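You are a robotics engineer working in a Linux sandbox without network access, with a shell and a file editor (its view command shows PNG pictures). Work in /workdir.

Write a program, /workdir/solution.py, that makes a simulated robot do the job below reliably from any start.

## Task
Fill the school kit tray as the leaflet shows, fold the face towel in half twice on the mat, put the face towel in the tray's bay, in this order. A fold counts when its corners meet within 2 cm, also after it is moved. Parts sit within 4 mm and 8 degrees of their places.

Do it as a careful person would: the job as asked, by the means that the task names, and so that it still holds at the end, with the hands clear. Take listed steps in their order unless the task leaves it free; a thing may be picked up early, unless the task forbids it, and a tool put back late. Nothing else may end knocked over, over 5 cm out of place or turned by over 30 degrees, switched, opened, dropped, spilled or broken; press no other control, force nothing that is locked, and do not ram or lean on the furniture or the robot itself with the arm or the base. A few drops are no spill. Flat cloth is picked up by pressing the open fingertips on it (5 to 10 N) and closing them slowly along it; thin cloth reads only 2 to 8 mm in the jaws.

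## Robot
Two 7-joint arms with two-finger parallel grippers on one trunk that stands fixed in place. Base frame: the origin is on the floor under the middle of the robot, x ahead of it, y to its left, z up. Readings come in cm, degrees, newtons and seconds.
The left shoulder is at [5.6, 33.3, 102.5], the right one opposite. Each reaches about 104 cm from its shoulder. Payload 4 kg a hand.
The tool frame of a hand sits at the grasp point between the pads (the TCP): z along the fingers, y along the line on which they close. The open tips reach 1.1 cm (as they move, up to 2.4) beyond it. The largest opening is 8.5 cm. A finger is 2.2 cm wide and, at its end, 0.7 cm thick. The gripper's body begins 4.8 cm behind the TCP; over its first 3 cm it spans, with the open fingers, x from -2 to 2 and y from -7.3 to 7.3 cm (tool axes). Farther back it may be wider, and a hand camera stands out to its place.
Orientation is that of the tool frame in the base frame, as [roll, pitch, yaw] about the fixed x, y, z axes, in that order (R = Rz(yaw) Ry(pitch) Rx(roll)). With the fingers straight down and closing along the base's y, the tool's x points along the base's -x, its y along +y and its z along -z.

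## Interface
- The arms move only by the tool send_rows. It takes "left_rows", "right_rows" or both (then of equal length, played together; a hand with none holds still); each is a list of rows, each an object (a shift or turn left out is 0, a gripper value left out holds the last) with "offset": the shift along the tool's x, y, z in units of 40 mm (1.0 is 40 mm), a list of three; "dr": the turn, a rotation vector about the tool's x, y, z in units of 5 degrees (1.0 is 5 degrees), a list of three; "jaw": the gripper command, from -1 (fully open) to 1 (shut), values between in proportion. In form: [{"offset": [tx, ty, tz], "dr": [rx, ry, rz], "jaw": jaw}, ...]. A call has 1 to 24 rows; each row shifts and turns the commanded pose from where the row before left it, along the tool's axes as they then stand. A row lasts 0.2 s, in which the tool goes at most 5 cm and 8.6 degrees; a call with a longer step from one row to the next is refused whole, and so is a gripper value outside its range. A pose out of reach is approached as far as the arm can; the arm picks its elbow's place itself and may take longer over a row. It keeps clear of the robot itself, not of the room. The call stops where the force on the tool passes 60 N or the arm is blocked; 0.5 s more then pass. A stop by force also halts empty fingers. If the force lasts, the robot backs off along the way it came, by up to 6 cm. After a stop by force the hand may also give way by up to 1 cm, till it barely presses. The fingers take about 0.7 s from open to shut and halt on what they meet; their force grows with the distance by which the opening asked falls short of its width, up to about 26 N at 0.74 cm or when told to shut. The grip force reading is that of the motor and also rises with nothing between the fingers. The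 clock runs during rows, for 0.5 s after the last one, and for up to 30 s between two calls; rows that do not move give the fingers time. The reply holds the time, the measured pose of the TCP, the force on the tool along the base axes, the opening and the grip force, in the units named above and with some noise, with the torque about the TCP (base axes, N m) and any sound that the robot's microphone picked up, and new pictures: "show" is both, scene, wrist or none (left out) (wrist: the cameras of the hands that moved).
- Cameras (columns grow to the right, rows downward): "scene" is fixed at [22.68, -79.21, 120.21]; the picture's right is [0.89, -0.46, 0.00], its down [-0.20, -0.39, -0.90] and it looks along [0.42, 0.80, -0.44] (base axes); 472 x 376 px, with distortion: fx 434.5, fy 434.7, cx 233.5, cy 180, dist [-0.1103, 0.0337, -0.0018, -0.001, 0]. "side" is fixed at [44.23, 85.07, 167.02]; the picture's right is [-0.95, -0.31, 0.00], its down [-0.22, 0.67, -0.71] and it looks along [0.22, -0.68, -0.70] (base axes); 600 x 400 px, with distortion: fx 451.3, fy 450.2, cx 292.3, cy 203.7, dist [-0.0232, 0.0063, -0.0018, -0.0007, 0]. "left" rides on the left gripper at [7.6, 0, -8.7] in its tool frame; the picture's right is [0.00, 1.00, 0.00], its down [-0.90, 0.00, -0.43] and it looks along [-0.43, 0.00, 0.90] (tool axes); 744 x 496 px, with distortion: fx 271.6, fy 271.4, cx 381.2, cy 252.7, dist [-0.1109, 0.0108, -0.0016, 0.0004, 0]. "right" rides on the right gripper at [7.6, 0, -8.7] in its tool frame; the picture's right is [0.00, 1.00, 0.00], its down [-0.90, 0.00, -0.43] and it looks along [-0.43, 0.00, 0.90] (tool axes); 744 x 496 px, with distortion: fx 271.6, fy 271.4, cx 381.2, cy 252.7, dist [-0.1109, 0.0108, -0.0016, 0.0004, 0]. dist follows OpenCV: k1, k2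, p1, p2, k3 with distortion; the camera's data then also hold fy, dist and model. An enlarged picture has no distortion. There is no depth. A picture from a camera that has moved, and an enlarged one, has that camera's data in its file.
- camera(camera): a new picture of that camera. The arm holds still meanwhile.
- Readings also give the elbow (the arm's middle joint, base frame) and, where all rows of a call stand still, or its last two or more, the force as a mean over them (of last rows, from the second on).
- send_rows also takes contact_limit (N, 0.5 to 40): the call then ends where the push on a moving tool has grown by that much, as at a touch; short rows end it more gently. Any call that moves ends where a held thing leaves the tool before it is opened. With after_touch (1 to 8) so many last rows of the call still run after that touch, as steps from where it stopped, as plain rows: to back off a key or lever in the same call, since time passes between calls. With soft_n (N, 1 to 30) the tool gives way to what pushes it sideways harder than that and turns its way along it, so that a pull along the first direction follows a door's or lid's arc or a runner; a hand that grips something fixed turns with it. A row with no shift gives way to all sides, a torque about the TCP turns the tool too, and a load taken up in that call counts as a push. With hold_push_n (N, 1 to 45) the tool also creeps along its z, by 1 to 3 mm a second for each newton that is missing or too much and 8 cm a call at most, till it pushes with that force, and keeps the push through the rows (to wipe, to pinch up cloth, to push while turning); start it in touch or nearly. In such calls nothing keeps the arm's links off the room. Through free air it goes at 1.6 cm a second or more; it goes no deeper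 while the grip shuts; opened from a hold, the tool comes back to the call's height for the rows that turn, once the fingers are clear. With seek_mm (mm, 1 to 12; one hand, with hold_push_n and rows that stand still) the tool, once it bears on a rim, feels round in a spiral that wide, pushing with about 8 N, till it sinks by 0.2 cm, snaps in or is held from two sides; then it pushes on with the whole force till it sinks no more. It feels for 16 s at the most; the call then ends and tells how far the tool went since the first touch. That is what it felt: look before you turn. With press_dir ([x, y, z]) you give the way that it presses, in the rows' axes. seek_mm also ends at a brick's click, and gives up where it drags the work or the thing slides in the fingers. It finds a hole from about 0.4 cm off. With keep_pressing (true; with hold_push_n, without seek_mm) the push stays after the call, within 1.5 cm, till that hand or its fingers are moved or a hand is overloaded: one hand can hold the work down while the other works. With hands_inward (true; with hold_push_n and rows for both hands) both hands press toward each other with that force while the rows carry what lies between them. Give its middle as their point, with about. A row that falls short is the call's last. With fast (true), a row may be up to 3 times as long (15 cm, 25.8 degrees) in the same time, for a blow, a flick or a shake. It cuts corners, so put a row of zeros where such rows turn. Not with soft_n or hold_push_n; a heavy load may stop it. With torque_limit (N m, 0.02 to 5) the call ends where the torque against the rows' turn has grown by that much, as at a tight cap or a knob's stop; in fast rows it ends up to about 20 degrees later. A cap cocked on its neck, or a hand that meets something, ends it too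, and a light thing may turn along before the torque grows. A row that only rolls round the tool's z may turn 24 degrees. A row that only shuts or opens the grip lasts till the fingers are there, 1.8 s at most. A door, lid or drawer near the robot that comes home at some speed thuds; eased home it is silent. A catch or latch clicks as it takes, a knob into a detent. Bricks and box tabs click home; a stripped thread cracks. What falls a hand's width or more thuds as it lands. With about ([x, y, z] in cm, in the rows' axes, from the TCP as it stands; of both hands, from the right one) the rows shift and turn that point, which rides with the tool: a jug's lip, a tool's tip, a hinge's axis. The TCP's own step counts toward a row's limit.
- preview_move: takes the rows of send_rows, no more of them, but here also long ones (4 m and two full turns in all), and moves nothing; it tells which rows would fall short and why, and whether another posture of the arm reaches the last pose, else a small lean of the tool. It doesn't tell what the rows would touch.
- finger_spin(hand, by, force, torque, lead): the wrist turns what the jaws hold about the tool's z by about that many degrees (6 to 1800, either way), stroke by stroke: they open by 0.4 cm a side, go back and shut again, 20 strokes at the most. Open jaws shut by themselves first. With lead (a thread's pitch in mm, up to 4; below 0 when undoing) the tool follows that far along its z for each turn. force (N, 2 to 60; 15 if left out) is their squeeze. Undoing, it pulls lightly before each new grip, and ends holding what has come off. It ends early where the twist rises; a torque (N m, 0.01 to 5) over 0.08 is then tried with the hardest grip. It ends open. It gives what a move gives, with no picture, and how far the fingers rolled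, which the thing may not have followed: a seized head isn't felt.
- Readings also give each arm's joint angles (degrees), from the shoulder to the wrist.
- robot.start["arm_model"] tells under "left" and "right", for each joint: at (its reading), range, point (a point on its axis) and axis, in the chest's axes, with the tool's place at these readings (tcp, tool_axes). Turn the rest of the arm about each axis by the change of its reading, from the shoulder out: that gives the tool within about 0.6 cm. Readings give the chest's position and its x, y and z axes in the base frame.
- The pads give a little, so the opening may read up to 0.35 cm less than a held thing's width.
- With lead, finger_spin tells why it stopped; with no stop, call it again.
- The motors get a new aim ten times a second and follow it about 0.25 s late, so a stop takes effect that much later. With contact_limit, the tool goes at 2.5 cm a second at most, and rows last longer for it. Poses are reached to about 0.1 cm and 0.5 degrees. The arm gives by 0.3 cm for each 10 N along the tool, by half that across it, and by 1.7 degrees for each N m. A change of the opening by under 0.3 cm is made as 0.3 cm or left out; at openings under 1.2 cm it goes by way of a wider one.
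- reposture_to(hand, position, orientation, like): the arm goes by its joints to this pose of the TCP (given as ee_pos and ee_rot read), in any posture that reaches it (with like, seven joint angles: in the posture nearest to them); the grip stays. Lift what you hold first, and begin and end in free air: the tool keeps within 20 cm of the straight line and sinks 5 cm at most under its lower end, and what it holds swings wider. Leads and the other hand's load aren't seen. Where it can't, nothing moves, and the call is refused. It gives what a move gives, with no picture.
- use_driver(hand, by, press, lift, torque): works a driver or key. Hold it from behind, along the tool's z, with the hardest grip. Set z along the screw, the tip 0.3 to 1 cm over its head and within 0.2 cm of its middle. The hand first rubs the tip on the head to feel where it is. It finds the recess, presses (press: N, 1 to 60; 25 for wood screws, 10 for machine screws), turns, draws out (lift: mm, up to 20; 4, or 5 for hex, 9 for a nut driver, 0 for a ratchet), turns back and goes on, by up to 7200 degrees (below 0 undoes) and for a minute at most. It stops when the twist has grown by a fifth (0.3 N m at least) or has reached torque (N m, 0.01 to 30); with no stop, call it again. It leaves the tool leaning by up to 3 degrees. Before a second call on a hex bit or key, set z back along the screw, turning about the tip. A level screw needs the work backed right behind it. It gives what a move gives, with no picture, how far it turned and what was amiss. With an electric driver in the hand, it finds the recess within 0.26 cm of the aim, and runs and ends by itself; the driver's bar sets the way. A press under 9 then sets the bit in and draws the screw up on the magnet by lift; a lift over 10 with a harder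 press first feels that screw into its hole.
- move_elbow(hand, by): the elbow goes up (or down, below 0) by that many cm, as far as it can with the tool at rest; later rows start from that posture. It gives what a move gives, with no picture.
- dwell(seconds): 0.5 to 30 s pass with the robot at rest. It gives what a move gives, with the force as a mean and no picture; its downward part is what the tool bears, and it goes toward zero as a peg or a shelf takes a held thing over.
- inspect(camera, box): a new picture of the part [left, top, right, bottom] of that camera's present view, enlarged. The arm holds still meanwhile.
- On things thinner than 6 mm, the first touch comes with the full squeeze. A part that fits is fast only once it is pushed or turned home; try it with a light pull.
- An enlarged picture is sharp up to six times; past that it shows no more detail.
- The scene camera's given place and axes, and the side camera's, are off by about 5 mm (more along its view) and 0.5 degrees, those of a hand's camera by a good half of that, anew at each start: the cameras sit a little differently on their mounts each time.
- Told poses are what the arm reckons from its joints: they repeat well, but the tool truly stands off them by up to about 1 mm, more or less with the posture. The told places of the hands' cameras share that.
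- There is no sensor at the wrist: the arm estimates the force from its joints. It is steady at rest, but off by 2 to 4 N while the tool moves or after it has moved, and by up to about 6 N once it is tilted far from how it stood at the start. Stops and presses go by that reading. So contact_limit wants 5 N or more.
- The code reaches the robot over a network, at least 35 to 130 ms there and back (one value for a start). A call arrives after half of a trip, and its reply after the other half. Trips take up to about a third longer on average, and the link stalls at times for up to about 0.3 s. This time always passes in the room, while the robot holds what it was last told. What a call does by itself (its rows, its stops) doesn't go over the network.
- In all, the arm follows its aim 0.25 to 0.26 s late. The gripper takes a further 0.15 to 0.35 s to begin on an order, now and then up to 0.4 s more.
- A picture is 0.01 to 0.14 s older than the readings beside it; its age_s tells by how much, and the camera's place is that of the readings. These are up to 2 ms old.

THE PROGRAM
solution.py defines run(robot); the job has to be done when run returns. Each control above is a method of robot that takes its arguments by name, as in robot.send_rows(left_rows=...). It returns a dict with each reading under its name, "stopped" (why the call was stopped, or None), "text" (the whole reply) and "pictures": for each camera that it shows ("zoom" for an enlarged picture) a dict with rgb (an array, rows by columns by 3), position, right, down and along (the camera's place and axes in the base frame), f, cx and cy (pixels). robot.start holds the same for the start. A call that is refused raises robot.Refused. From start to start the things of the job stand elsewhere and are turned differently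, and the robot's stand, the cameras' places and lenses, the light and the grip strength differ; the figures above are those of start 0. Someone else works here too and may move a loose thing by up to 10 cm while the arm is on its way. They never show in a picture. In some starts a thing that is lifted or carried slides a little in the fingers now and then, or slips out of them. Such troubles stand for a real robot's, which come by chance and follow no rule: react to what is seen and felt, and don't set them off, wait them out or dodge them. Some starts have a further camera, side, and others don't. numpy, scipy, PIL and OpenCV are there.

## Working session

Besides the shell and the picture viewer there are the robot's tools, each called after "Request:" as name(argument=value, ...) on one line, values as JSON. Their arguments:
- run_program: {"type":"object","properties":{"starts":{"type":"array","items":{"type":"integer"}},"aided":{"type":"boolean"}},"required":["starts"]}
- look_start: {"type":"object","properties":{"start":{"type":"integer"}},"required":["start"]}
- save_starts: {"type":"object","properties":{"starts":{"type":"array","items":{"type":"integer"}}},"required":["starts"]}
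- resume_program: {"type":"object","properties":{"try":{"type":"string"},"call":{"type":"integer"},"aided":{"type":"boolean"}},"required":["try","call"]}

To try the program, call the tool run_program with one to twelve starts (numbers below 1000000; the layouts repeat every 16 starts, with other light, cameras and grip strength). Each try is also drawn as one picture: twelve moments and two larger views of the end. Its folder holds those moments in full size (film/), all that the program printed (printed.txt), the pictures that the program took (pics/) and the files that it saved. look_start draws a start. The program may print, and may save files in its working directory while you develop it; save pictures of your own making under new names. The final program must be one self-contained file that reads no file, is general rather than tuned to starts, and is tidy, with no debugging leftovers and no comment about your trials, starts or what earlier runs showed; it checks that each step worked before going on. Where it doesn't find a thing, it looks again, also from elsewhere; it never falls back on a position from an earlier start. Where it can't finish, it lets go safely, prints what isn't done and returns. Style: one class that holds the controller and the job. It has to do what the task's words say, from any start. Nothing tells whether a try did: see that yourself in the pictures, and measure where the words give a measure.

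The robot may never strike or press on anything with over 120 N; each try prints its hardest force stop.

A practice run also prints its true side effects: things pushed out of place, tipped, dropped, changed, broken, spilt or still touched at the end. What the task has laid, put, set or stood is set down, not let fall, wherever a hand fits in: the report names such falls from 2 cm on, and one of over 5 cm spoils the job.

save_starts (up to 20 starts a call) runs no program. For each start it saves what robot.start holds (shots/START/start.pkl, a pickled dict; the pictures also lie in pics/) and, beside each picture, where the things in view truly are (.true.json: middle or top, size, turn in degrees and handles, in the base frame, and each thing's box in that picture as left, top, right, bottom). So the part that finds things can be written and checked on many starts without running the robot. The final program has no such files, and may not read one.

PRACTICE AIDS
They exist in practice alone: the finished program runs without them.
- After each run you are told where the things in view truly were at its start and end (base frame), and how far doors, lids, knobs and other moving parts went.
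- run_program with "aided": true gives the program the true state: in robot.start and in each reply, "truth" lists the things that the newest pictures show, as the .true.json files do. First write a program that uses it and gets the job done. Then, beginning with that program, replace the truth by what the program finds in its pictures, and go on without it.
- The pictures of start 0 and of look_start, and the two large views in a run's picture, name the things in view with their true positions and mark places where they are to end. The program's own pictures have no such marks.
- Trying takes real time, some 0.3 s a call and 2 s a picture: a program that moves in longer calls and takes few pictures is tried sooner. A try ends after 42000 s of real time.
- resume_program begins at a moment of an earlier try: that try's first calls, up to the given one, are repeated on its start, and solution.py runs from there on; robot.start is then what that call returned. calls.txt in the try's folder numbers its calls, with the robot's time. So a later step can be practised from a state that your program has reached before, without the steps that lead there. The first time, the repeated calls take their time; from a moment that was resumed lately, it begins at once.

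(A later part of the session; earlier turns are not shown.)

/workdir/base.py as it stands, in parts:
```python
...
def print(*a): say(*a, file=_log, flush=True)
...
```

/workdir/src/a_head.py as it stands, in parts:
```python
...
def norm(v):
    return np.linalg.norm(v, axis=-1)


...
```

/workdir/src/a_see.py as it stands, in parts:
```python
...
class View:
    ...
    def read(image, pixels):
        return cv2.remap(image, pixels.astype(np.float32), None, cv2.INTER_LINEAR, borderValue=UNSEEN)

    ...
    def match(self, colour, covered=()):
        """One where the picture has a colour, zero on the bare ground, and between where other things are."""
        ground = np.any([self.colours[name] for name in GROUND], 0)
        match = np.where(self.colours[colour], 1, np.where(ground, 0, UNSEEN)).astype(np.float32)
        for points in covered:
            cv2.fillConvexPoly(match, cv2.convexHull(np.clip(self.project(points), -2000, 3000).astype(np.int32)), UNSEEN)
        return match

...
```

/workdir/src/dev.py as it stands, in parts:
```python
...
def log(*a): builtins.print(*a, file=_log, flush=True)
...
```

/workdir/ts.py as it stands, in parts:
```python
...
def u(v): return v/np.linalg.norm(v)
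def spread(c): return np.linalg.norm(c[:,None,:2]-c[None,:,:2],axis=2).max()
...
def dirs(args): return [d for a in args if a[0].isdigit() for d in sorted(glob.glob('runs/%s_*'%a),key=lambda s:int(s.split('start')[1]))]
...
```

Request:
run_program(starts=[200,201,202,203,204,205,206,207,208,209,210,214], aided=true)

```text
start 200: the program ran to its end; ended at 791 s after 483 calls; force stops 0; side effects: none; picture: runs/038_start200/film.png
truly, at the start (base frame, cm): crayon box middle [63.8, 20.7, 77.7], turned 142.0 degrees; yellow squared notebook middle [71.6, 23.4, 80.6], turned -82.0 degrees; eraser middle [77.5, 32.2, 75.8], turned -125.0 degrees; pencil tube middle [57.6, 45.5, 78.0], turned 17.0 degrees; glue stick middle [64.4, 26.9, 77.2], turned -89.0 degrees; highlighter middle [61.2, 32.6, 77.5], turned -94.0 degrees; face towel middle [71.2, -1.7, 73.3], its own corners [[52.7, 10.5, 73.3], [58.9, -19.1, 73.4], [88.7, -13.4, 73.6], [82.5, 16.1, 73.6]], 100% lying open; mat top [71.6, 0.5, 73.0], turned -90.0 degrees; tray's bay top [65.6, -31.0, 73.4], turned -90.0 degrees; notebook stand middle [71.6, 23.4, 74.6], turned -82.0 degrees
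truly, at the end (base frame, cm): crayon box middle [78.3, -25.3, 78.1], turned 90.0 degrees; yellow squared notebook middle [83.9, -30.8, 80.7], turned -90.0 degrees; eraser middle [83.5, -23.4, 76.2], turned -90.0 degrees; pencil tube middle [78.4, -33.1, 78.4], turned -16.0 degrees; glue stick middle [78.4, -38.2, 77.6], turned -71.0 degrees; highlighter middle [83.6, -38.5, 77.9], turned -84.0 degrees; face towel middle [66.6, -33.3, 74.8], its own corners [[60.4, -25.1, 74.3], [59.5, -25.9, 74.8], [60.6, -25.1, 75.5], [60.9, -25.4, 73.7]], 26% lying open; mat top [71.6, 0.5, 73.0], turned -90.0 degrees; tray's bay top [65.4, -31.1, 73.4], turned -90.0 degrees; left steel cupboard door middle [70.7, -78.8, 92.0], turned to 0.0 degrees (shut 0.0, open 105.0)
truly, parts that move: left steel cupboard door turns from 0 (shut) to 105 (open) degrees: 0 at the start, 0 to 0 on the way, 0 at the end
[unwind] [1: the left arm cannot get there] [unwind] [towel: not all layers of the towel are in the fingers] Done: the tray is filled, and the towel lies folded in its bay.

start 201: the program ran to its end; ended at 600 s after 363 calls; force stops 0; side effects: none; picture: runs/038_start201/film.png
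truly, at the start (base frame, cm): crayon box middle [29.1, 71.6, 77.7], turned -64.0 degrees; yellow squared notebook middle [47.2, 74.9, 80.6], turned -84.0 degrees; eraser middle [25.5, 65.9, 75.8], turned -77.0 degrees; pencil tube middle [42.6, 63.5, 78.0], turned 87.0 degrees; glue stick middle [34.9, 58.6, 77.2], turned -74.0 degrees; highlighter middle [22.2, 62.5, 77.5], turned -50.0 degrees; face towel middle [60.6, 45.9, 73.3], its own corners [[38.5, 44.1, 73.3], [61.5, 24.6, 73.4], [81.6, 47.3, 73.3], [58.6, 66.9, 73.6]], 100% lying open; mat top [57.4, 43.9, 73.0], turned -45.0 degrees; tray's bay top [75.4, 17.4, 73.4], turned -45.0 degrees; notebook stand middle [47.2, 74.9, 74.6], turned -84.0 degrees
truly, at the end (base frame, cm): crayon box middle [80.5, 30.3, 78.1], turned -45.0 degrees; yellow squared notebook middle [88.8, 30.6, 80.7], turned -45.0 degrees; eraser middle [82.9, 35.3, 76.2], turned -45.0 degrees; pencil tube middle [86.0, 24.8, 78.4], turned 130.0 degrees; glue stick middle [89.7, 21.1, 77.6], turned -44.0 degrees; highlighter middle [93.6, 24.5, 77.9], turned -23.0 degrees; face towel middle [75.8, 16.2, 74.7], its own corners [[67.1, 16.6, 76.0], [67.2, 18.2, 75.8], [65.6, 17.3, 74.7], [65.0, 16.7, 73.8]], 27% lying open; mat top [57.4, 43.9, 73.0], turned -45.0 degrees; tray's bay top [75.4, 17.2, 73.4], turned -45.0 degrees; notebook stand middle [47.2, 74.9, 74.6], turned -84.0 degrees
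truly, parts that move: left steel cupboard door turns from 0 (shut) to 105 (open) degrees: 0 at the start, 0 to 0 on the way, 0 at the end
Done: the tray is filled, and the towel lies folded in its bay.

start 202: the program ran to its end; ended at 1346 s after 1026 calls; force stops 0; side effects: none; picture: runs/038_start202/film.png
truly, at the start (base frame, cm): crayon box middle [61.7, 32.2, 77.7], turned -85.0 degrees; yellow squared notebook middle [77.4, 20.4, 80.6], turned -113.0 degrees; eraser middle [71.9, 36.0, 75.8], turned -119.0 degrees; pencil tube middle [66.2, 23.7, 78.0], turned -22.0 degrees; glue stick middle [55.7, 17.4, 77.2], turned -90.0 degrees; highlighter middle [67.0, 36.2, 77.5], turned -79.0 degrees; face towel middle [70.7, -7.5, 73.3], its own corners [[56.2, 9.3, 73.3], [54.0, -20.9, 73.4], [84.3, -23.6, 73.3], [86.4, 6.5, 73.6]], 100% lying open; mat top [71.6, -4.5, 73.0], turned -90.0 degrees; tray's bay top [65.6, -36.0, 73.4], turned -90.0 degrees; kit tray middle [70.6, -36.0, 74.7], turned -90.0 degrees
truly, at the end (base frame, cm): crayon box middle [78.3, -30.3, 78.1], turned -90.0 degrees; yellow squared notebook middle [83.9, -36.0, 80.7], turned -90.0 degrees; eraser middle [83.6, -28.3, 76.2], turned -90.0 degrees; pencil tube middle [78.4, -38.1, 78.4], turned -21.0 degrees; glue stick middle [78.4, -43.2, 77.6], turned -75.0 degrees; highlighter middle [83.6, -43.5, 77.9], turned -9.0 degrees; face towel middle [66.2, -36.8, 74.6], its own corners [[57.8, -30.1, 74.2], [58.5, -30.0, 74.8], [58.9, -29.8, 75.6], [59.1, -30.0, 73.8]], 27% lying open; mat top [71.6, -4.5, 73.0], turned -90.0 degrees; tray's bay top [65.5, -36.1, 73.4], turned -90.0 degrees; left steel cupboard door middle [70.7, -83.8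, 92.0], turned to 0.0 degrees (shut 0.0, open 105.0); tall riser middle [18.0, 80.5, 79.0], turned 0.0 degrees; kit tray middle [70.5, -36.0, 74.7], turned -90.0 degrees
truly, parts that move: left steel cupboard door turns from 0 (shut) to 105 (open) degrees: 0 at the start, 0 to 0 on the way, 0 at the end
[0: the notebook does not enter its socket] [0: the notebook does not enter its socket] [0: the notebook does not enter its socket] [0: the notebook does not enter its socket] [0: the notebook does not enter its socket] [0: the notebook does not enter its socket] [0: the notebook does not enter its socket] Done: the tray is filled, and the towel lies folded in its bay.

start 203: the program ran to its end; ended at 762 s after 424 calls; force stops 0; side effects: none; picture: runs/038_start203/film.png
truly, at the start (base frame, cm): crayon box middle [64.8, 43.5, 77.7], turned -84.0 degrees; yellow squared notebook middle [70.9, 23.9, 80.6], turned -81.0 degrees; eraser middle [71.4, 41.3, 75.8], turned -68.0 degrees; pencil tube middle [74.0, 34.9, 78.0], turned -160.0 degrees; glue stick middle [58.8, 29.3, 77.2], turned -101.0 degrees; highlighter middle [59.7, 38.6, 77.5], turned -55.0 degrees; face towel middle [73.8, 0.2, 73.4], its own corners [[57.4, 15.0, 73.3], [59.1, -15.1, 73.4], [88.8, -14.1, 75.0], [87.5, 16.1, 74.1]], 100% lying open; mat top [71.6, 0.5, 73.0], turned -90.0 degrees; tray's bay top [65.6, -31.0, 73.4], turned -90.0 degrees; notebook stand middle [70.9, 23.9, 74.6], turned -81.0 degrees
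truly, at the end (base frame, cm): crayon box middle [78.6, -25.4, 78.1], turned 90.0 degrees; yellow squared notebook middle [84.1, -31.1, 80.7], turned -90.0 degrees; eraser middle [83.8, -23.5, 76.2], turned -90.0 degrees; pencil tube middle [78.6, -33.3, 78.4], turned 163.0 degrees; glue stick middle [78.6, -38.4, 77.6], turned -93.0 degrees; highlighter middle [83.8, -38.7, 77.9], turned -84.0 degrees; face towel middle [66.6, -31.7, 74.7], its own corners [[58.7, -24.7, 75.0], [59.1, -25.1, 75.6], [60.8, -26.2, 76.7], [59.7, -24.4, 74.2]], 27% lying open; mat top [71.6, 0.5, 73.0], turned -90.0 degrees; tray's bay top [65.7, -31.1, 73.4], turned -90.0 degrees; left steel cupboard door middle [70.7, -78.8, 92.0], turned to 0.0 degrees (shut 0.0, open 105.0)
truly, parts that move: left steel cupboard door turns from 0 (shut) to 105 (open) degrees: 0 at the start, 0 to 0 on the way, 0 at the end
Done: the tray is filled, and the towel lies folded in its bay.

start 204: the program ran to its end; ended at 1042 s after 592 calls; force stops 1, the hardest at 60 N; side effects: none; picture: runs/038_start204/film.png
truly, at the start (base frame, cm): crayon box middle [66.8, 23.2, 77.7], turned 68.0 degrees; yellow squared notebook middle [75.9, 25.9, 80.6], turned -115.0 degrees; eraser middle [63.4, 36.8, 75.8], turned -85.0 degrees; pencil tube middle [58.8, 42.2, 78.0], turned -66.0 degrees; glue stick middle [56.4, 29.7, 77.2], turned -64.0 degrees; highlighter middle [62.0, 30.0, 77.5], turned -89.0 degrees; face towel middle [70.7, 3.0, 73.3], its own corners [[54.2, 17.8, 73.3], [55.9, -12.4, 73.4], [86.3, -11.2, 73.3], [84.5, 18.9, 73.6]], 100% lying open; mat top [71.6, 0.5, 73.0], turned -90.0 degrees; tray's bay top [65.6, -31.0, 73.4], turned -90.0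 degrees; notebook stand middle [75.9, 25.9, 74.6], turned -115.0 degrees
truly, at the end (base frame, cm): crayon box middle [78.6, -25.5, 78.1], turned -90.0 degrees; yellow squared notebook middle [84.0, -30.9, 80.7], turned -90.0 degrees; eraser middle [83.7, -23.5, 76.2], turned 90.0 degrees; pencil tube middle [78.5, -32.9, 78.4], turned -91.0 degrees; glue stick middle [78.7, -38.0, 77.6], turned -56.0 degrees; highlighter middle [83.9, -38.3, 77.9], turned -73.0 degrees; face towel middle [66.8, -32.0, 74.7], its own corners [[59.9, -24.6, 74.3], [58.7, -25.6, 74.6], [60.3, -24.7, 75.4], [60.4, -24.0, 73.8]], 28% lying open; mat top [71.6, 0.5, 73.0], turned -90.0 degrees; tray's bay top [65.5, -31.1, 73.4], turned -90.0 degrees; left steel cupboard door middle [70.7, -78.8, 92.0], turned to 0.0 degrees (shut 0.0, open 105.0)
truly, parts that move: left steel cupboard door turns from 0 (shut) to 105 (open) degrees: 0 at the start, 0 to 0 on the way, 0 at the end
[1: something slipped out of the fingers] [1: the hand met something on its way to the eraser] [1: the hand met something on its way to the eraser] [1: the hand met something on its way to the eraser] [1: the hand met something on its way to the eraser] [1: the eraser is not where it was] [unwind] [1: something slipped out of the fingers] [4: something slipped out of the fingers] [towel: not all layers of the towel are in the fingers] Done: the tray is filled, and the towel lies folded in its bay.

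start 205: the program ran to its end; ended at 672 s after 388 calls; force stops 0; side effects: none; picture: runs/038_start205/film.png
truly, at the start (base frame, cm): crayon box middle [59.8, 51.5, 77.7], turned 126.0 degrees; yellow squared notebook middle [75.4, 35.7, 80.6], turned -59.0 degrees; eraser middle [64.2, 35.3, 75.8], turned -108.0 degrees; pencil tube middle [76.8, 47.1, 78.0], turned -54.0 degrees; glue stick middle [61.4, 27.9, 77.2], turned -107.0 degrees; highlighter middle [70.8, 48.4, 77.5], turned -125.0 degrees; face towel middle [69.4, 4.6, 73.3], its own corners [[53.5, 20.1, 73.3], [54.0, -10.1, 73.4], [84.3, -10.3, 73.3], [83.9, 19.9, 73.6]], 100% lying open; mat top [71.6, 5.5, 73.0], turned -90.0 degrees; tray's bay top [65.6, -26.0, 73.4], turned -90.0 degrees; notebook stand middle [75.4, 35.7, 74.6], turned -59.0 degrees; kit tray middle [70.6, -26.0, 74.7], turned -90.0 degrees
truly, at the end (base frame, cm): crayon box middle [78.5, -20.5, 78.1], turned 90.0 degrees; yellow squared notebook middle [84.0, -26.1, 80.7], turned -90.0 degrees; eraser middle [83.8, -18.6, 76.2], turned -90.0 degrees; pencil tube middle [78.5, -28.3, 78.4], turned -76.0 degrees; glue stick middle [78.5, -33.4, 77.6], turned -105.0 degrees; highlighter middle [83.7, -33.8, 77.9], turned -81.0 degrees; face towel middle [66.4, -27.0, 74.6], its own corners [[58.7, -19.6, 74.4], [58.9, -20.2, 74.9], [59.9, -19.7, 75.8], [59.1, -19.6, 73.8]], 27% lying open; mat top [71.6, 5.5, 73.0], turned -90.0 degrees; tray's bay top [65.6, -26.2, 73.4], turned -90.0 degrees; left steel cupboard door middle [70.7, -73.8, 92.0], turned to 0.0 degrees (shut 0.0, open 105.0); notebook stand middle [75.4, 35.6, 74.6], turned -59.0 degrees
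truly, parts that move: left steel cupboard door turns from 0 (shut) to 105 (open) degrees: 0 at the start, 0 to 0 on the way, 0 at the end
Done: the tray is filled, and the towel lies folded in its bay.

start 206: the program ran to its end; ended at 666 s after 378 calls; force stops 0; side effects: none; picture: runs/038_start206/film.png
truly, at the start (base frame, cm): crayon box middle [57.0, 25.9, 77.7], turned -162.0 degrees; yellow squared notebook middle [79.3, 32.8, 80.6], turned -64.0 degrees; eraser middle [73.0, 45.2, 75.8], turned -72.0 degrees; pencil tube middle [63.9, 51.0, 78.0], turned -29.0 degrees; glue stick middle [66.5, 29.3, 77.2], turned -67.0 degrees; highlighter middle [66.7, 40.0, 77.5], turned -84.0 degrees; face towel middle [74.3, 2.7, 73.3], its own corners [[58.0, 17.8, 73.3], [59.2, -12.4, 73.4], [89.6, -11.8, 73.3], [88.4, 18.4, 73.6]], 100% lying open; mat top [71.6, 5.5, 73.0], turned -90.0 degrees; tray's bay top [65.6, -26.0, 73.4], turned -90.0 degrees; kit tray middle [70.6, -26.0, 74.7], turned -90.0 degrees; notebook stand middle [79.3, 32.8, 74.6], turned -64.0 degrees
truly, at the end (base frame, cm): crayon box middle [78.5, -20.1, 78.1], turned 90.0 degrees; yellow squared notebook middle [84.6, -25.7, 80.7], turned -90.0 degrees; eraser middle [83.7, -18.2, 76.2], turned -90.0 degrees; pencil tube middle [78.6, -28.0, 78.4], turned -126.0 degrees; glue stick middle [78.6, -33.1, 77.6], turned -56.0 degrees; highlighter middle [83.8, -33.3, 77.9], turned -96.0 degrees; face towel middle [66.1, -27.1, 74.7], its own corners [[58.3, -19.8, 74.2], [58.7, -19.8, 75.0], [59.1, -20.0, 75.6], [59.4, -19.8, 73.7]], 26% lying open; mat top [71.6, 5.5, 73.0], turned -90.0 degrees; tray's bay top [65.7, -25.9, 73.4], turned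 -90.0 degrees; left steel cupboard door middle [70.7, -73.8, 92.0], turned to 0.0 degrees (shut 0.0, open 105.0)
truly, parts that move: left steel cupboard door turns from 0 (shut) to 105 (open) degrees: 0 at the start, 0 to 0 on the way, 0 at the end
Done: the tray is filled, and the towel lies folded in its bay.

start 207: the program ran to its end; ended at 711 s after 407 calls; force stops 0; side effects: none; picture: runs/038_start207/film.png
truly, at the start (base frame, cm): crayon box middle [63.8, 20.9, 77.7], turned -89.0 degrees; yellow squared notebook middle [72.1, 29.7, 80.6], turned -86.0 degrees; eraser middle [56.1, 22.9, 75.8], turned -94.0 degrees; pencil tube middle [72.7, 39.7, 78.0], turned -176.0 degrees; glue stick middle [62.4, 30.4, 77.2], turned -57.0 degrees; highlighter middle [67.0, 26.9, 77.5], turned -105.0 degrees; face towel middle [73.0, 3.7, 73.3], its own corners [[56.8, 18.5, 73.3], [58.3, -11.5, 73.4], [88.6, -10.5, 73.3], [86.3, 19.6, 73.6]], 100% lying open; mat top [71.6, 0.5, 73.0], turned -90.0 degrees; tray's bay top [65.6, -31.0, 73.4], turned -90.0 degrees; kit tray middle [70.6, -31.0, 74.7], turned -90.0 degrees; notebook stand middle [72.1, 29.7, 74.6], turned -86.0 degrees
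truly, at the end (base frame, cm): crayon box middle [78.5, -25.5, 78.1], turned -90.0 degrees; yellow squared notebook middle [84.5, -31.1, 80.7], turned -90.0 degrees; eraser middle [83.7, -23.6, 76.2], turned -90.0 degrees; pencil tube middle [78.5, -33.3, 78.4], turned 81.0 degrees; glue stick middle [78.4, -38.4, 77.6], turned -46.0 degrees; highlighter middle [83.6, -38.8, 77.9], turned -122.0 degrees; face towel middle [66.8, -32.2, 74.7], its own corners [[59.5, -25.4, 74.3], [58.9, -25.7, 75.0], [60.3, -25.2, 75.6], [60.3, -24.1, 73.8]], 28% lying open; mat top [71.6, 0.5, 73.0], turned -90.0 degrees; tray's bay top [65.6, -31.1, 73.4], turned -90.0 degrees; left steel cupboard door middle [70.7, -78.8, 92.0], turned to 0.0 degrees (shut 0.0, open 105.0)
truly, parts that move: left steel cupboard door turns from 0 (shut) to 105 (open) degrees: 0 at the start, 0 to 0 on the way, 0 at the end
[towel: not all layers of the towel are in the fingers] Done: the tray is filled, and the towel lies folded in its bay.

start 208: the program ran to its end; ended at 698 s after 410 calls; force stops 0; side effects: none; picture: runs/038_start208/film.png
truly, at the start (base frame, cm): crayon box middle [63.2, 43.5, 77.7], turned 84.0 degrees; yellow squared notebook middle [75.3, 21.7, 80.6], turned -58.0 degrees; eraser middle [67.9, 23.2, 75.8], turned -79.0 degrees; pencil tube middle [59.0, 19.3, 78.0], turned -161.0 degrees; glue stick middle [66.3, 35.3, 77.2], turned -83.0 degrees; highlighter middle [61.1, 25.2, 77.5], turned -78.0 degrees; face towel middle [72.7, -2.7, 73.3], its own corners [[55.6, 11.4, 73.3], [58.6, -18.7, 73.4], [88.8, -16.3, 73.3], [85.9, 13.8, 73.6]], 100% lying open; mat top [71.6, 0.5, 73.0], turned -90.0 degrees; tray's bay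 top [65.6, -31.0, 73.4], turned -90.0 degrees; tall riser middle [18.0, 85.5, 79.0], turned 0.0 degrees; purple notebook pack middle [17.5, 93.5, 83.9], turned 0.0 degrees; kit tray middle [70.6, -31.0, 74.7], turned -90.0 degrees; blue notebook pack middle [17.5, 99.5, 83.9], turned 0.0 degrees
truly, at the end (base frame, cm): crayon box middle [78.5, -25.7, 78.1], turned -90.0 degrees; yellow squared notebook middle [84.0, -31.3, 80.7], turned -90.0 degrees; eraser middle [83.8, -23.8, 76.2], turned -90.0 degrees; pencil tube middle [78.5, -33.4, 78.4], turned -139.0 degrees; glue stick middle [78.5, -38.6, 77.6], turned -117.0 degrees; highlighter middle [83.7, -39.0, 77.9], turned -93.0 degrees; face towel middle [66.2, -32.1, 74.6], its own corners [[58.5, -24.9, 74.4], [58.9, -25.1, 75.1], [59.8, -24.6, 75.8], [58.8, -25.0, 73.8]], 27% lying open; mat top [71.6, 0.5, 73.0], turned -90.0 degrees; tray's bay top [65.6, -31.4, 73.4], turned -90.0 degrees; left steel cupboard door middle [70.7, -78.8, 92.0], turned to 0.0 degrees (shut 0.0, open 105.0)
truly, parts that move: left steel cupboard door turns from 0 (shut) to 105 (open) degrees: 0 at the start, 0 to 0 on the way, 0 at the end
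Done: the tray is filled, and the towel lies folded in its bay.

start 209: the program ran to its end; ended at 810 s after 491 calls; force stops 0; side effects: none; picture: runs/038_start209/film.png
truly, at the start (base frame, cm): crayon box middle [75.8, 33.5, 77.7], turned -37.0 degrees; yellow squared notebook middle [75.5, 17.6, 80.6], turned -102.0 degrees; eraser middle [65.7, 31.4, 75.8], turned -125.0 degrees; pencil tube middle [63.0, 19.2, 78.0], turned -68.0 degrees; glue stick middle [69.6, 28.6, 77.2], turned -91.0 degrees; highlighter middle [66.8, 36.1, 77.5], turned -115.0 degrees; face towel middle [72.4, -8.8, 73.3], its own corners [[55.9, 6.0, 73.3], [57.6, -24.2, 73.4], [88.0, -23.0, 73.3], [86.2, 7.1, 73.6]], 100% lying open; mat top [71.6, -4.5, 73.0], turned -90.0 degrees; tray's bay top [65.6, -36.0, 73.4], turned -90.0 degrees; notebook stand middle [75.5, 17.6, 74.6], turned -102.0 degrees; kit tray middle [70.6, -36.0, 74.7], turned -90.0 degrees
truly, at the end (base frame, cm): crayon box middle [78.3, -30.2, 78.1], turned -89.0 degrees; yellow squared notebook middle [83.9, -35.8, 80.7], turned -89.0 degrees; eraser middle [83.6, -28.2, 76.2], turned -89.0 degrees; pencil tube middle [78.4, -37.9, 78.4], turned -71.0 degrees; glue stick middle [78.5, -43.1, 77.6], turned -82.0 degrees; highlighter middle [83.7, -43.4, 77.9], turned -155.0 degrees; face towel middle [66.9, -36.5, 74.6], its own corners [[59.1, -30.2, 74.3], [58.7, -29.9, 75.2], [62.3, -28.4, 75.2], [59.3, -29.4, 73.8]], 28% lying open; mat top [71.6, -4.5, 73.0], turned -90.0 degrees; tray's bay top [65.5, -36.0, 73.4], turned -89.0 degrees; left steel cupboard door middle [70.7, -83.8, 92.0], turned to 0.0 degrees (shut 0.0, open 105.0); kit tray middle [70.5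, -36.0, 74.7], turned -89.0 degrees
truly, parts that move: left steel cupboard door turns from 0 (shut) to 105 (open) degrees: 0 at the start, 0 to 0 on the way, 0 at the end
[towel: not all layers of the towel are in the fingers] [towel: not all layers of the towel are in the fingers] Done: the tray is filled, and the towel lies folded in its bay.

start 210: the program ran to its end; ended at 861 s after 381 calls; force stops 0; side effects: none; picture: runs/038_start210/film.png
truly, at the start (base frame, cm): crayon box middle [32.7, 72.0, 77.7], turned 179.0 degrees; yellow squared notebook middle [51.5, 68.9, 80.6], turned -42.0 degrees; eraser middle [28.1, 68.3, 75.8], turned -66.0 degrees; pencil tube middle [36.0, 51.7, 78.0], turned -53.0 degrees; glue stick middle [25.9, 58.4, 77.2], turned -82.0 degrees; highlighter middle [30.2, 62.4, 77.5], turned -19.0 degrees; face towel middle [55.0, 44.2, 73.3], its own corners [[32.9, 43.4, 73.3], [55.1, 22.8, 73.4], [76.1, 44.8, 73.3], [53.8, 64.8, 74.0]], 100% lying open; mat top [57.3, 43.9, 73.0], turned -45.0 degrees; tray's bay top [75.4, 17.4, 73.4], turned -45.0 degrees; notebook stand middle [51.5, 68.9, 74.6], turned -42.0 degrees
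truly, at the end (base frame, cm): crayon box middle [32.7, 72.0, 77.7], turned 179.0 degrees; yellow squared notebook middle [89.0, 30.6, 80.7], turned -45.0 degrees; eraser middle [28.1, 68.3, 75.8], turned -66.0 degrees; pencil tube middle [36.0, 51.7, 78.0], turned -53.0 degrees; glue stick middle [25.9, 58.4, 77.2], turned -82.0 degrees; highlighter middle [30.2, 62.4, 77.5], turned -19.0 degrees; face towel middle [55.0, 44.2, 73.3], its own corners [[32.9, 43.4, 73.3], [55.1, 22.8, 73.4], [76.1, 44.8, 73.3], [53.8, 64.9, 74.0]], 100% lying open; mat top [57.3, 43.9, 73.0], turned -45.0 degrees; tray's bay top [75.6, 17.2, 73.4], turned -45.0 degrees; notebook stand middle [51.6, 69.0, 74.6], turned -42.0 degrees; leaflet middle [81.2, 61.7, 86.3], turned -39.0 degrees
truly, parts that move: left steel cupboard door turns from 0 (shut) to 105 (open) degrees: 0 at the start, 0 to 0 on the way, 0 at the end
[1: the eraser is not where it was] [unwind] [1: the left arm cannot get there] [unwind] [1: the left arm cannot get there] [unwind] [1: the left arm cannot get there] [unwind] [1: the left arm cannot get there] [unwind] [1: the left arm cannot get there] [unwind] [1: the left arm cannot get there] [unwind] Not done: fill the tray; fold the towel; put the towel in the bay (the left arm cannot get there).

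start 214: the program ran to its end; ended at 563 s after 338 calls; force stops 0; side effects: none; picture: runs/038_start214/film.png
truly, at the start (base frame, cm): crayon box middle [53.0, 69.4, 77.7], turned 141.0 degrees; yellow squared notebook middle [40.2, 57.6, 80.6], turned -25.0 degrees; eraser middle [37.1, 71.1, 75.8], turned -19.0 degrees; pencil tube middle [18.7, 75.2, 78.0], turned 155.0 degrees; glue stick middle [27.8, 58.9, 77.2], turned -82.0 degrees; highlighter middle [26.6, 66.8, 77.5], turned -57.0 degrees; face towel middle [58.3, 46.1, 73.3], its own corners [[36.2, 46.6, 73.3], [57.2, 24.9, 73.4], [79.4, 45.5, 73.3], [58.5, 67.2, 73.6]], 100% lying open; mat top [57.4, 43.9, 73.0], turned -45.0 degrees; tray's bay top [75.4, 17.4, 73.4], turned -45.0 degrees; notebook stand middle [40.2, 57.6, 74.6], turned -25.0 degrees
truly, at the end (base frame, cm): crayon box middle [80.2, 30.2, 78.1], turned 135.0 degrees; yellow squared notebook middle [88.1, 30.2, 80.7], turned -45.0 degrees; eraser middle [82.6, 35.3, 76.2], turned -45.0 degrees; pencil tube middle [85.8, 24.7, 78.4], turned 167.0 degrees; glue stick middle [89.4, 21.1, 77.6], turned -17.0 degrees; highlighter middle [93.3, 24.5, 77.9], turned -94.0 degrees; face towel middle [75.3, 16.1, 74.6], its own corners [[66.4, 16.8, 75.7], [66.2, 17.7, 75.0], [64.4, 16.7, 74.7], [64.2, 15.9, 74.0]], 27% lying open; mat top [57.4, 43.9, 73.0], turned -45.0 degrees; tray's bay top [75.2, 17.1, 73.4], turned -45.0 degrees; notebook stand middle [40.2, 57.6, 74.6], turned -25.0 degrees; leaflet middle [82.0, 58.3, 86.3], turned -50.0 degrees
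truly, parts that move: left steel cupboard door turns from 0 (shut) to 105 (open) degrees: 0 at the start, 0 to 0 on the way, 0 at the end
Done: the tray is filled, and the towel lies folded in its bay.
```

```bash
cd /workdir; cat > ts4.py <<'E'
from ts import *
# per run: fold 1 offsets, corners after fold 2, after the slide, and at the end (in the folded towel's axes)
rows=[]
for d in dirs(sys.argv[1:]):
    try: L=open(d+'/log.txt').read().split('\n')
    except FileNotFoundError: continue
    T=[(m[1],np.array(ast.literal_eval(m[2])),i) for i,l in enumerate(L) for m in [re.match(r'TOWEL (\S+) (\[\[.*\]\])',l)] if m]
    last=lambda tag:[t for t in T if t[0]==tag]
    if not last('seen1.8'): continue
    C0=last('seen0.5')[-1][1]; C1=last('seen1.0')[-1][1]; C2=last('seen1.8')[0][1]
    edges=[(i,(i+1)%4) for i in range(4) if np.linalg.norm(C1[i]-C1[(i+1)%4])>20]
    mv=max(edges,key=lambda e:C1[list(e),2].sum()); rest=[k for k in range(4) if k not in mv]; m2=np.linalg.norm(C2-C1,axis=1)
    t0,t1=sorted(mv,key=lambda k:m2[k]); b3,b2=sorted(rest,key=lambda k:m2[k])
    ex=u((C1[b3]-C1[b2])[:2]); ey=np.array([-ex[1],ex[0]]); ey*=np.sign(ey@(C0[b3]-C0[t0])[:2]); R=np.c_[ex,ey]; hand=np.sign(np.linalg.det(R))
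    f1=['%s%s'%(c[t0]-c[b3],c[t1]-c[b2]) for t in last('seen1.0') for c in [t[1][:,:2]@R]]; seq=[]
    for _,C,i in last('seen1.8'):
        k=re.search(r'cloth \[\s*(\S+)\s+(\S+).* yaw (\S+)',L[i-1]); mid=np.array([float(k[1]),float(k[2])])
        dg=np.median(C[:,:2],0)-mid; a=np.degrees(np.arctan2(dg[1],dg[0]))-45*hand; y=float(k[3]); a=np.radians(a+((y-a+45)%90-45))
        F=np.array([[np.cos(a),-np.sin(a)*hand],[np.sin(a),np.cos(a)*hand]]); c=(C[[t0,t1,b2,b3],:2]-C[b3,:2])@F
        seq.append(('%s%s%s %.1f'%(*c[:3],spread(C)),c[:3].ravel(),spread(C)))
    P=next((eval(l[2:]) for l in L if l.startswith('P ')),{}); st=int(d.split('start')[1])
    print(d[5:8],'%3d L%-2d'%(st,st%16),*['%s=%g'%(k,P.get(k,np.nan)) for k in sys.argv[1:] if not k[0].isdigit()],'f1',*f1[-1:],'n%d'%len(f1),'| f2',seq[0][0],'| %.1f |'%seq[-2][2] if len(seq)>2 else '|',seq[-1][0],'w',*[l.split()[-1] for l in L if l.startswith(('CLAMP','LAYERS')) and len(l.split())==2][:-1])
    rows.append((hand,np.r_[seq[0][1],seq[-1][1]]))
for h in (-1,1):
    A=np.array([r for k,r in rows if k==h])
    if len(A): print('hand',h,len(A),'median',np.median(A,0),'sd',A.std(0))
E
python ts4.py 038; grep -h INBAY runs/038*/log.txt | tr '\n' ' '; for s in 200 204 207 209; do echo $s $(grep -E "^(PINCH|LAYERS|CLAMP|TROUBLE)" runs/038_start$s/log.txt | cut -c1-30); done
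```

```text
038 200 L8  f1 [ 0.6  0.1][ 0.5 -1.1] n2 | f2 [ 0.5  0.3][ 1.5  0.1][ 0.5  1.0] 1.5 | 1.6 | [ 0.5  0.3][ 1.4 -0.6][ 0.3  0.3] 1.5 w 0.72 0.43 1.01 0.77 0.77 0.89
038 201 L9  f1 [-0.0 -0.1][ 1.7 -0.5] n1 | f2 [-0.0 -0.1][ 0.4 -2.2][-0.3 -1.7] 2.2 | 2.0 | [-0.0 -0.8][-0.6 -2.6][-1.6 -1.3] 2.7 w 0.92 0.82 0.82 1.06
038 202 L10 f1 [ 1.0  0.2][ 1.7 -0.1] n1 | f2 [ 1.0  0.2][ 0.3  0.7][ 0.2  0.7] 1.0 | 1.1 | [ 1.3  0.0][ 0.6  0.1][ 0.2  0.2] 1.3 w 0.8 0.71 0.71 0.88
038 203 L11 f1 [ 0.9  0.2][ 1.5  0.9] n1 | f2 [ 0.9  0.2][ 0.6  0.4][-0.7 -1.0] 2.0 | 1.8 | [ 1.0 -0.3][ 0.6 -0.7][-1.1 -1.8] 2.6 w 0.79 0.77 0.77 0.96
038 204 L12 f1 [ 0.5  0.1][ 0.2 -1.2] n2 | f2 [ 0.4  0.3][ 1.6 -0.0][ 0.2  1.2] 1.9 | 1.8 | [ 0.5 -0.6][ 1.7 -1.6][ 0.1 -0.7] 2.3 w 0.49 0.43 0.88 0.85 0.85 0.95
038 205 L13 f1 [ 0.3  0.3][ 1.8 -0.4] n1 | f2 [ 0.3  0.3][ 0.1  0.3][-0.7  0.8] 1.1 | 0.8 | [ 0.4  0.0][ 0.2 -0.6][-0.8 -0.1] 1.2 w 1.01 0.84 0.84 1.05
038 206 L14 f1 [ 0.9  0.1][ 1.6 -0.0] n1 | f2 [ 0.9  0.1][ 0.5  0.6][ 0.3  0.4] 0.9 | 1.1 | [ 1.1  0.0][ 0.7  0.0][ 0.3 -0.2] 1.1 w 0.71 0.64 0.64 0.99
038 207 L15 f1 [ 1.0  0.3][ 1.5 -0.2] n2 | f2 [ 0.8  0.3][ 1.4  0.8][-0.1  1.3] 1.6 | 1.5 | [ 0.8 -1.3][ 1.4 -1.6][ 0.0 -1.1] 2.1 w 0.4 0.8 0.72 0.72 0.85
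038 208 L0  f1 [ 0.3  0.3][ 1.6 -0.1] n1 | f2 [ 0.3  0.4][-0.2  0.6][-0.9  1.1] 1.4 | 1.2 | [ 0.3  0.1][-0.1 -0.1][-1.0  0.4] 1.3 w 0.84 0.76 0.76 1.04
038 209 L1  f1 [ 0.1 -0.2][-0.3 -0.3] n2 | f2 [-0.0 -0.1][ 0.4  1.0][-4.6  2.1] 5.1 | 4.2 | [ 0.2 -0.8][ 0.6 -0.5][-3.0  1.1] 3.9 w 0.6 0.48 0.64 0.52 0.52 0.81 0.85
038 214 L6  f1 [ 0.1 -0.2][ 1.8 -0.1] n1 | f2 [ 0.1 -0.1][-0.0 -1.5][-0.3 -1.6] 1.7 | 1.2 | [ 0.4 -0.7][-0.3 -2.7][-1.1 -2.1] 2.7 w 0.88 0.85 0.85 1.04
hand -1 9 median [ 0.5  0.3  0.5  0.6 -0.1  1.0  0.5  0.0  0.6 -0.6  0.0 -0.1] sd [ 0.3  0.1  0.6  0.3  1.5  0.8  0.4  0.5  0.6  0.6  1.0  0.8]
hand 1 2 median [ 0.0 -0.1  0.2 -1.8 -0.3 -1.7  0.2 -0.8 -0.5 -2.6 -1.3 -1.7] sd [ 0.0  0.0  0.2  0.3  0.0  0.0  0.2  0.1  0.1  0.0  0.3  0.4]
INBAY [ 1.14 -2.15  1.8 ] INBAY [-0.35 -1.07  1.7 ] INBAY [ 0.79 -0.91  1.6 ] INBAY [ 0.92 -0.5   1.7 ] INBAY [ 1.13 -1.03  1.7 ] INBAY [ 0.75 -0.91  1.6 ] INBAY [ 0.47 -1.11  1.7 ] INBAY [ 1.2  -1.21  1.7 ] INBAY [ 0.61 -0.84  1.6 ] INBAY [ 1.36 -0.49  1.6 ] INBAY [-0.58 -0.82  1.6 ] 200 LAYERS 0.6 0.36 PINCH [0.6, 0.36] LAYERS 0.43 0.36 LAYERS 0.43 0.36 LAYERS 0.72 PINCH [0.72] LAYERS 0.43 TROUBLE not all layers of the LAYERS 1.01 PINCH [1.01] LAYERS 0.77 LAYERS 0.77 CLAMP 0.89 LAYERS 0.84
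204 LAYERS 0.49 0.43 PINCH [0.49, 0.43] LAYERS 0.43 0.43 LAYERS 0.43 0.43 LAYERS 0.49 PINCH [0.49] LAYERS 0.43 TROUBLE not all layers of the LAYERS 0.88 PINCH [0.88] LAYERS 0.85 LAYERS 0.85 CLAMP 0.95 LAYERS 0.92
207 LAYERS 0.47 0.4 PINCH [0.47, 0.4] LAYERS 0.45 0.4 LAYERS 0.45 0.4 LAYERS 0.4 PINCH [0.4] TROUBLE not all layers of the LAYERS 0.8 PINCH [0.8] LAYERS 0.72 LAYERS 0.72 CLAMP 0.85 LAYERS 0.85
209 LAYERS 0.4 0.4 PINCH [0.4, 0.4] LAYERS 0.4 0.4 LAYERS 0.4 0.4 LAYERS 0.6 PINCH [0.6] LAYERS 0.48 TROUBLE not all layers of the LAYERS 0.64 PINCH [0.64] LAYERS 0.52 LAYERS 0.52 CLAMP 0.81 TROUBLE not all layers of the CLAMP 0.85 LAYERS 0.75
```

```bash
cd /workdir; grep -n -E "^(==|PLAN|RESULT)" runs/038_start210/log.txt | cut -c1-150 | head -40; n=$(grep -n "^== recover" runs/038_start210/log.txt | head -1 | cut -d: -f1); sed -n "$((n-26)),$((n+40))p" runs/038_start210/log.txt | cut -c1-330 | grep -v "^    \(  File\|[a-z~^ ]*$\)"
```

```text
21:== calibrate real 65
30:== calibrate real 103
39:== survey real 120
70:== shift real 221
90:PLAN notebook 1 left lean 20 az -41->-45 skew 0
91:== take notebook real 305
105:== insert real 351
135:== check seat real 443
144:RESULT notebook [80.74 22.71 73.4 ] yaw 45.0 tilt 0.0 | centre err [-0.16  0.01  0.  ] true tilt 90 yaw -45.0
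145:PLAN eraser 9 left lean 27 az -45->-44 skew 0
148:== take eraser real 468
170:== recover the eraser is not where it was real 477
178:== examine eraser [86.22 11.01 75.8 ] real 502
200:== examine eraser [86.63  4.62 74.1 ] real 653
220:== examine eraser [90.95  6.44 75.8 ] real 762
238:== examine eraser [27.97 68.09 75.85] real 839
244:== unwind real 866
252:== recover the left arm cannot get there real 888
265:== examine eraser [84.89  3.5  73.6 ] real 926
285:== examine eraser [91.6  5.9 75.8] real 1019
303:== examine eraser [27.88 68.3  75.83] real 1097
309:== unwind real 1131
317:== recover the left arm cannot get there real 1154
330:== examine eraser [86.55  2.72 73.63] real 1190
350:== examine eraser [90.25  7.21 75.8 ] real 1264
368:== examine eraser [27.94 68.22 75.84] real 1332
374:== unwind real 1362
382:== recover the left arm cannot get there real 1380
395:== examine eraser [55.63 20.41 73.62] real 1413
415:== examine eraser [90.93  6.5  75.8 ] real 1495
433:== examine eraser [27.97 68.08 75.84] real 1569
439:== unwind real 1597
447:== recover the left arm cannot get there real 1619
460:== examine eraser [87.08  4.5  74.1 ] real 1652
480:== examine eraser [91.83  5.56 74.1 ] real 1736
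498:== examine eraser [27.92 68.19 75.85] real 1806
504:== unwind real 1833
512:== recover the left arm cannot get there real 1860
526:== examine eraser [85.74  4.83 74.1 ] real 1897
546:== examine eraser [91.76  5.77 74.1 ] real 1990
RESULT notebook [80.74 22.71 73.4 ] yaw 45.0 tilt 0.0 | centre err [-0.16  0.01  0.  ] true tilt 90 yaw -45.0
PLAN eraser 9 left lean 27 az -45->-44 skew 0
74 t139 send 17 R [ 43.04 -52.04  99.92] F [1.1, -0.4, 0.0] w 8.53 0.1 q [-9, 12, 27, 104, -14, 58, 42] 
      err [ 0.04 -0.04 -0.08] [0.3  0.2  0.15]
== take eraser real 468
75 t141 send 8 L [85.83 11.45 92.3 ] F [-1.1, 0.3, -0.9] w 2.83 0.1 q [5, 70, -33, 20, 17, 68, 32] 
      err [0.04 0.04 0.15] [-0.32 -0.22  0.12]
77 picture left take eraser
      fit support 0.00 [-0.01  0.01  0.  ] [-0. -0. -0.] 0.1s
Traceback (most recent call last):
  File "solution.py", line 1806, in f
    try: return getattr(KitPacker, name)(self, *a)
  File "solution.py", line 1302, in put_in
    self.take(part, leg)
  File "solution.py", line 1744, in take
    def take(self, part, leg): self.step('take ' + part.name); super().take(part, leg)
  File "solution.py", line 1193, in take
    self.check_bench(hand)
  File "solution.py", line 1186, in check_bench
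    raise Moved(part)
<run_path>.Moved: the eraser is not where it was

== recover the eraser is not where it was real 477
78 t147 send 18 L [ 43.17  52.07 100.24] F [0.0, -0.5, -0.4] w 2.83 0.0 q [-52, 14, -26, 102, 2, 57, 26] 
      err [0.17 0.07 0.24] [ 0.3   0.3  -0.15]
79 t151 send 19 R [67.16  8.81 94.74] F [3.1, -0.3, -0.7] w 8.53 0.1 q [33, 44, 4, 69, -15, 37, 23] 
      err [ 0.2  -0.11 -0.26] [-0.38 -0.1  -0.33]
81 picture zoom recover
      fit support 0.85 [ 0.1  -0.01  0.23] [ 0.02 -0.07  0.03] 0.3s
   tray [71.28 13.23 73.  ] yaw 45.0 tilt 0.0 err [0.05 0.19] 0.0
== examine eraser [86.22 11.01 75.8 ] real 502
82 t157 send 19 R [ 43.27 -52.19  99.73] F [0.2, 1.3, -1.2] w 8.53 0.0 q [-12, 12, 24, 104, -13, 58, 41] 
      err [ 0.27 -0.19 -0.27] [0.2  0.2  0.03]
83 t161 send 18 L [81.32  4.11 92.81] F [-0.6, -0.7, 0.4] w 8.53 0.0 q [16, 61, -21, 35, 25, 61, -15] 
      err [0.11 0.03 0.31] [-0.14 -0.17 -0.11]
85 picture zoom examine
86 t165 send 8 L [71.75 14.93 92.62] F [0.3, -1.1, -1.0] w 8.53 0.0 q [2, 42, -24, 76, 26, 41, -18] 
      err [-0.   -0.04  0.12] [ 0.09 -0.02 -0.13]
88 picture zoom examine
89 t168 send 8 L [85.52 19.51 92.59] F [-0.1, -0.4, 0.1] w 8.53 0.1 q [2, 62, -25, 35, 23, 61, -1] 
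      err [ 0.08 -0.    0.09] [0.03 0.1  0.23]
91 picture zoom examine
   locate eraser 0.00 None
   locate eraser 0.00 None
   examined False
92 t197 send 17 L [42.93 52.09 99.91] F [-0.2, -2.5, -0.3] w 8.53 0.0 q [-58, 14, -33, 103, 4, 56, 25] 
      err [-0.07  0.09 -0.09] [-0.2  -0.    0.07]
93 t202 send 19 R [71.13  6.1  97.97] F [-1.5, 0.2, -2.0] w 8.53 0.0 q [29, 45, 4, 60, -17, 46, 27] 
      err [-0.03 -0.   -0.03] [-0.19 -0.05 -0.14]
95 picture right examine
   locate eraser 0.42 [83.87  5.09 74.1 ] yaw 80.3 tilt 90.0
   locate eraser 0.42 [83.87  5.09 74.1 ] yaw 80.3 tilt 90.0
== examine eraser [86.63  4.62 74.1 ] real 653
96 t209 send 19 R [ 43.28 -52.16  99.71] F [-0.9, -0.4, 0.6] w 8.53 0.1 q [-12, 12, 24, 104, -13, 57, 42] 
      err [ 0.28 -0.16 -0.29] [ 0.3  -0.3   0.55]
97 t214 send 19 L [81.02 -2.   92.42] F [-0.4, -0.1, -1.5] w 8.53 0.0 q [22, 67, -25, 22, 28, 68, -12] 
      err [-0.13 -0.07 -0.08] [ 0.26 -0.09 -0.18]
99 picture zoom examine
100 t218 send 8 L [72.38  9.63 92.42] F [-0.1, -1.1, -0.6] w 8.53 0.0 q [5, 46, -28, 71, 30, 44, -19] 
      err [-0.1   0.03 -0.08] [-0.32 -0.1  -0.04]
102 picture zoom examine
103 t221 send 8 L [86.39 13.13 92.28] F [0.2, -0.9, -0.2] w 8.53 0.0 q [9, 68, -26, 22, 24, 68, 1] 
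      err [-0.07 -0.03 -0.22] [0.15 0.16 0.03]
```

```bash
cd /workdir; nproc; for d in runs/038_*; do echo -n "$(grep '^==' $d/log.txt | tail -1 | sed 's/.*real//') "; done; ls -l --time-style=full-iso runs/038_*/log.txt | awk '{print $7}' | cut -c1-5 | tr '\n' ' '; cat > ts5.py <<'E'
from ts import *
from scipy.spatial.transform import Rotation
# second pinch: where it was, relative to the true layers, and what it caught
for d in dirs(sys.argv[1:]):
    try: L=open(d+'/log.txt').read().split('\n')
    except FileNotFoundError: continue
    k=[i for i,l in enumerate(L) if l.startswith('PINCH') and ',' not in l]
    T=[(m[1],np.array(ast.literal_eval(m[2])),i) for i,l in enumerate(L) for m in [re.match(r'TOWEL (\S+) (\[\[.*\]\])',l)] if m]
    if not k or not [t for t in T if t[0]=='seen1.0']: continue
    C0=[t for t in T if t[0]=='seen0.5'][-1][1]; C1=[t for t in T if t[0]=='seen1.0'][0][1]
    i=k[0]; rows=[re.match(r'\d+ t\d+ send (\d+) (\w) \[(.*?)\] F \[(.*?)\] w (\S+)',l) for l in L]
    pre=[r for r in rows[:i] if r][-2:]; post=[r for r in rows[i:] if r][:3]
    p=np.array(pre[1][3].split(),float); o=np.argsort(np.linalg.norm(C1[:,:2]-p[:2],axis=1))
    c1,c2=sorted(o[:2],key=lambda j:-C1[j,2]); far=C1[o[2:]].mean(0)
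    ex=u((far-C1[[c1,c2]].mean(0))[:2]); ey=np.array([-ex[1],ex[0]]); ey*=np.sign(ey@(C1[c2,:2]-p[:2])); R=np.c_[ex,ey]
    P=next((eval(l[2:]) for l in L if l.startswith('P ')),{})
    w=[float(r[5]) for r in post if float(r[5])<2]
    print(d[5:8],'%3s'%d.split('start')[1],'h%+d'%np.sign(np.linalg.det(R)),pre[1][2],'from c1',(p-C1[c1])[:2]@R,'c2',(p-C1[c2])[:2]@R,'z%.1f'%(p[2]-73),*['%s=%g'%(k,P.get(k,np.nan)) for k in sys.argv[1:] if not k[0].isdigit()],'w',pre[1][5],*w[:2][-1:],'LOST' if min(w+[float(pre[1][5])])<.5 else '')
E
echo; python ts5.py 036 037 038 | sort -k14
```

```text
2
 3033  2488  4921  2825  3474  2702  2671  2775  2706  3108  2309  2397 14:27 14:18 14:59 14:24 14:34 14:22 14:21 14:22 14:22 14:29 14:16 14:16 
038 207 h-1 L from c1 [ 1.1 -7.0] c2 [ 2.8 -7.3] z3.0 w 0.4 0.4 LOST
037  36 h-1 R from c1 [ 1.2 -7.1] c2 [ 2.8 -7.1] z3.0 w 0.67 0.43 LOST
036  42 h-1 R from c1 [ 0.4 -8.5] c2 [ 2.7 -8.8] z3.0 w 0.73 0.64 
036  36 h-1 R from c1 [ 1.0 -6.9] c2 [ 2.6 -7.3] z3.0 w 0.93 0.84 
036  21 h-1 L from c1 [ 0.4 -6.9] c2 [ 2.3 -7.2] z3.0 w 1.04 0.96 
036  39 h+1 L from c1 [ 0.3 -8.7] c2 [ 2.6 -8.5] z3.1 w 0.47 0.47 LOST
038 209 h-1 R from c1 [ 1.1 -7.0] c2 [ 2.8 -7.1] z3.1 w 0.6 0.48 LOST
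037  39 h+1 L from c1 [ 0.6 -7.1] c2 [ 2.6 -7.2] z3.1 w 0.65 0.6 
037  21 h-1 L from c1 [ 0.9 -7.0] c2 [ 2.4 -7.1] z3.1 w 0.68 0.6 
036  35 h-1 R from c1 [ 1.0 -8.5] c2 [ 2.7 -8.7] z3.1 w 0.71 0.63 
038 200 h-1 R from c1 [ 1.0 -6.7] c2 [ 3.0 -7.1] z3.1 w 0.72 0.43 LOST
037  51 h-1 R from c1 [ 1.7 -6.8] c2 [ 2.9 -7.2] z3.1 w 0.73 0.63 
037  35 h-1 R from c1 [ 1.2 -6.4] c2 [ 2.6 -7.1] z3.1 w 0.76 0.67 
036  34 h+1 L from c1 [ 0.4 -7.1] c2 [ 2.6 -7.0] z3.1 w 0.76 0.68 
037  42 h-1 R from c1 [ 1.7 -6.8] c2 [ 2.7 -7.1] z3.1 w 0.79 0.68 
038 203 h-1 R from c1 [ 1.2 -7.2] c2 [ 2.7 -6.2] z3.1 w 0.79 0.77 
037  34 h+1 L from c1 [ 0.6 -7.0] c2 [ 2.6 -7.0] z3.1 w 0.84 0.84 
036  61 h-1 L from c1 [ 1.1 -8.2] c2 [ 2.5 -8.7] z3.1 w 0.88 0.71 
038 214 h+1 L from c1 [ 1.3 -7.1] c2 [ 3.1 -7.2] z3.1 w 0.88 0.85 
038 201 h+1 L from c1 [ 1.3 -7.1] c2 [ 3.0 -7.6] z3.1 w 0.92 0.82 
036  51 h-1 L from c1 [ 0.4 -8.5] c2 [ 2.4 -8.8] z3.1 w 1.05 1.01 
038 204 h-1 R from c1 [ 1.1 -6.9] c2 [ 3.0 -6.9] z3.2 w 0.49 0.43 LOST
036  52 h-1 R from c1 [ 0.6 -7.2] c2 [ 2.7 -7.2] z3.2 w 0.65 0.51 
036  46 h-1 L from c1 [ 0.5 -8.3] c2 [ 2.4 -8.7] z3.2 w 0.68 0.64 
038 206 h-1 L from c1 [ 1.1 -7.1] c2 [ 2.7 -7.1] z3.2 w 0.71 0.64 
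037  46 h-1 L from c1 [ 1.0 -6.9] c2 [ 2.3 -6.8] z3.2 w 0.77 0.68 
037  61 h-1 L from c1 [ 1.4 -6.7] c2 [ 2.4 -7.2] z3.2 w 0.77 0.68 
038 202 h-1 R from c1 [ 1.4 -7.1] c2 [ 3.1 -7.2] z3.2 w 0.8 0.71 
038 208 h-1 R from c1 [ 1.4 -6.9] c2 [ 3.0 -7.0] z3.2 w 0.84 0.76 
037  45 h-1 L from c1 [ 1.3 -7.0] c2 [ 2.3 -7.1] z3.2 w 0.86 0.74 
037  41 h+1 L from c1 [ 1.0 -7.2] c2 [ 3.0 -7.6] z3.2 w 0.88 0.85 
038 205 h-1 L from c1 [ 1.1 -6.7] c2 [ 2.8 -7.2] z3.2 w 1.01 0.84 
036  45 h-1 L from c1 [ 0.9 -7.0] c2 [ 2.4 -7.1] z3.2 w 1.05 1.01 
036  41 h+1 L from c1 [ 0.5 -7.2] c2 [ 2.9 -7.2] z3.3 w 0.65 0.53 
```

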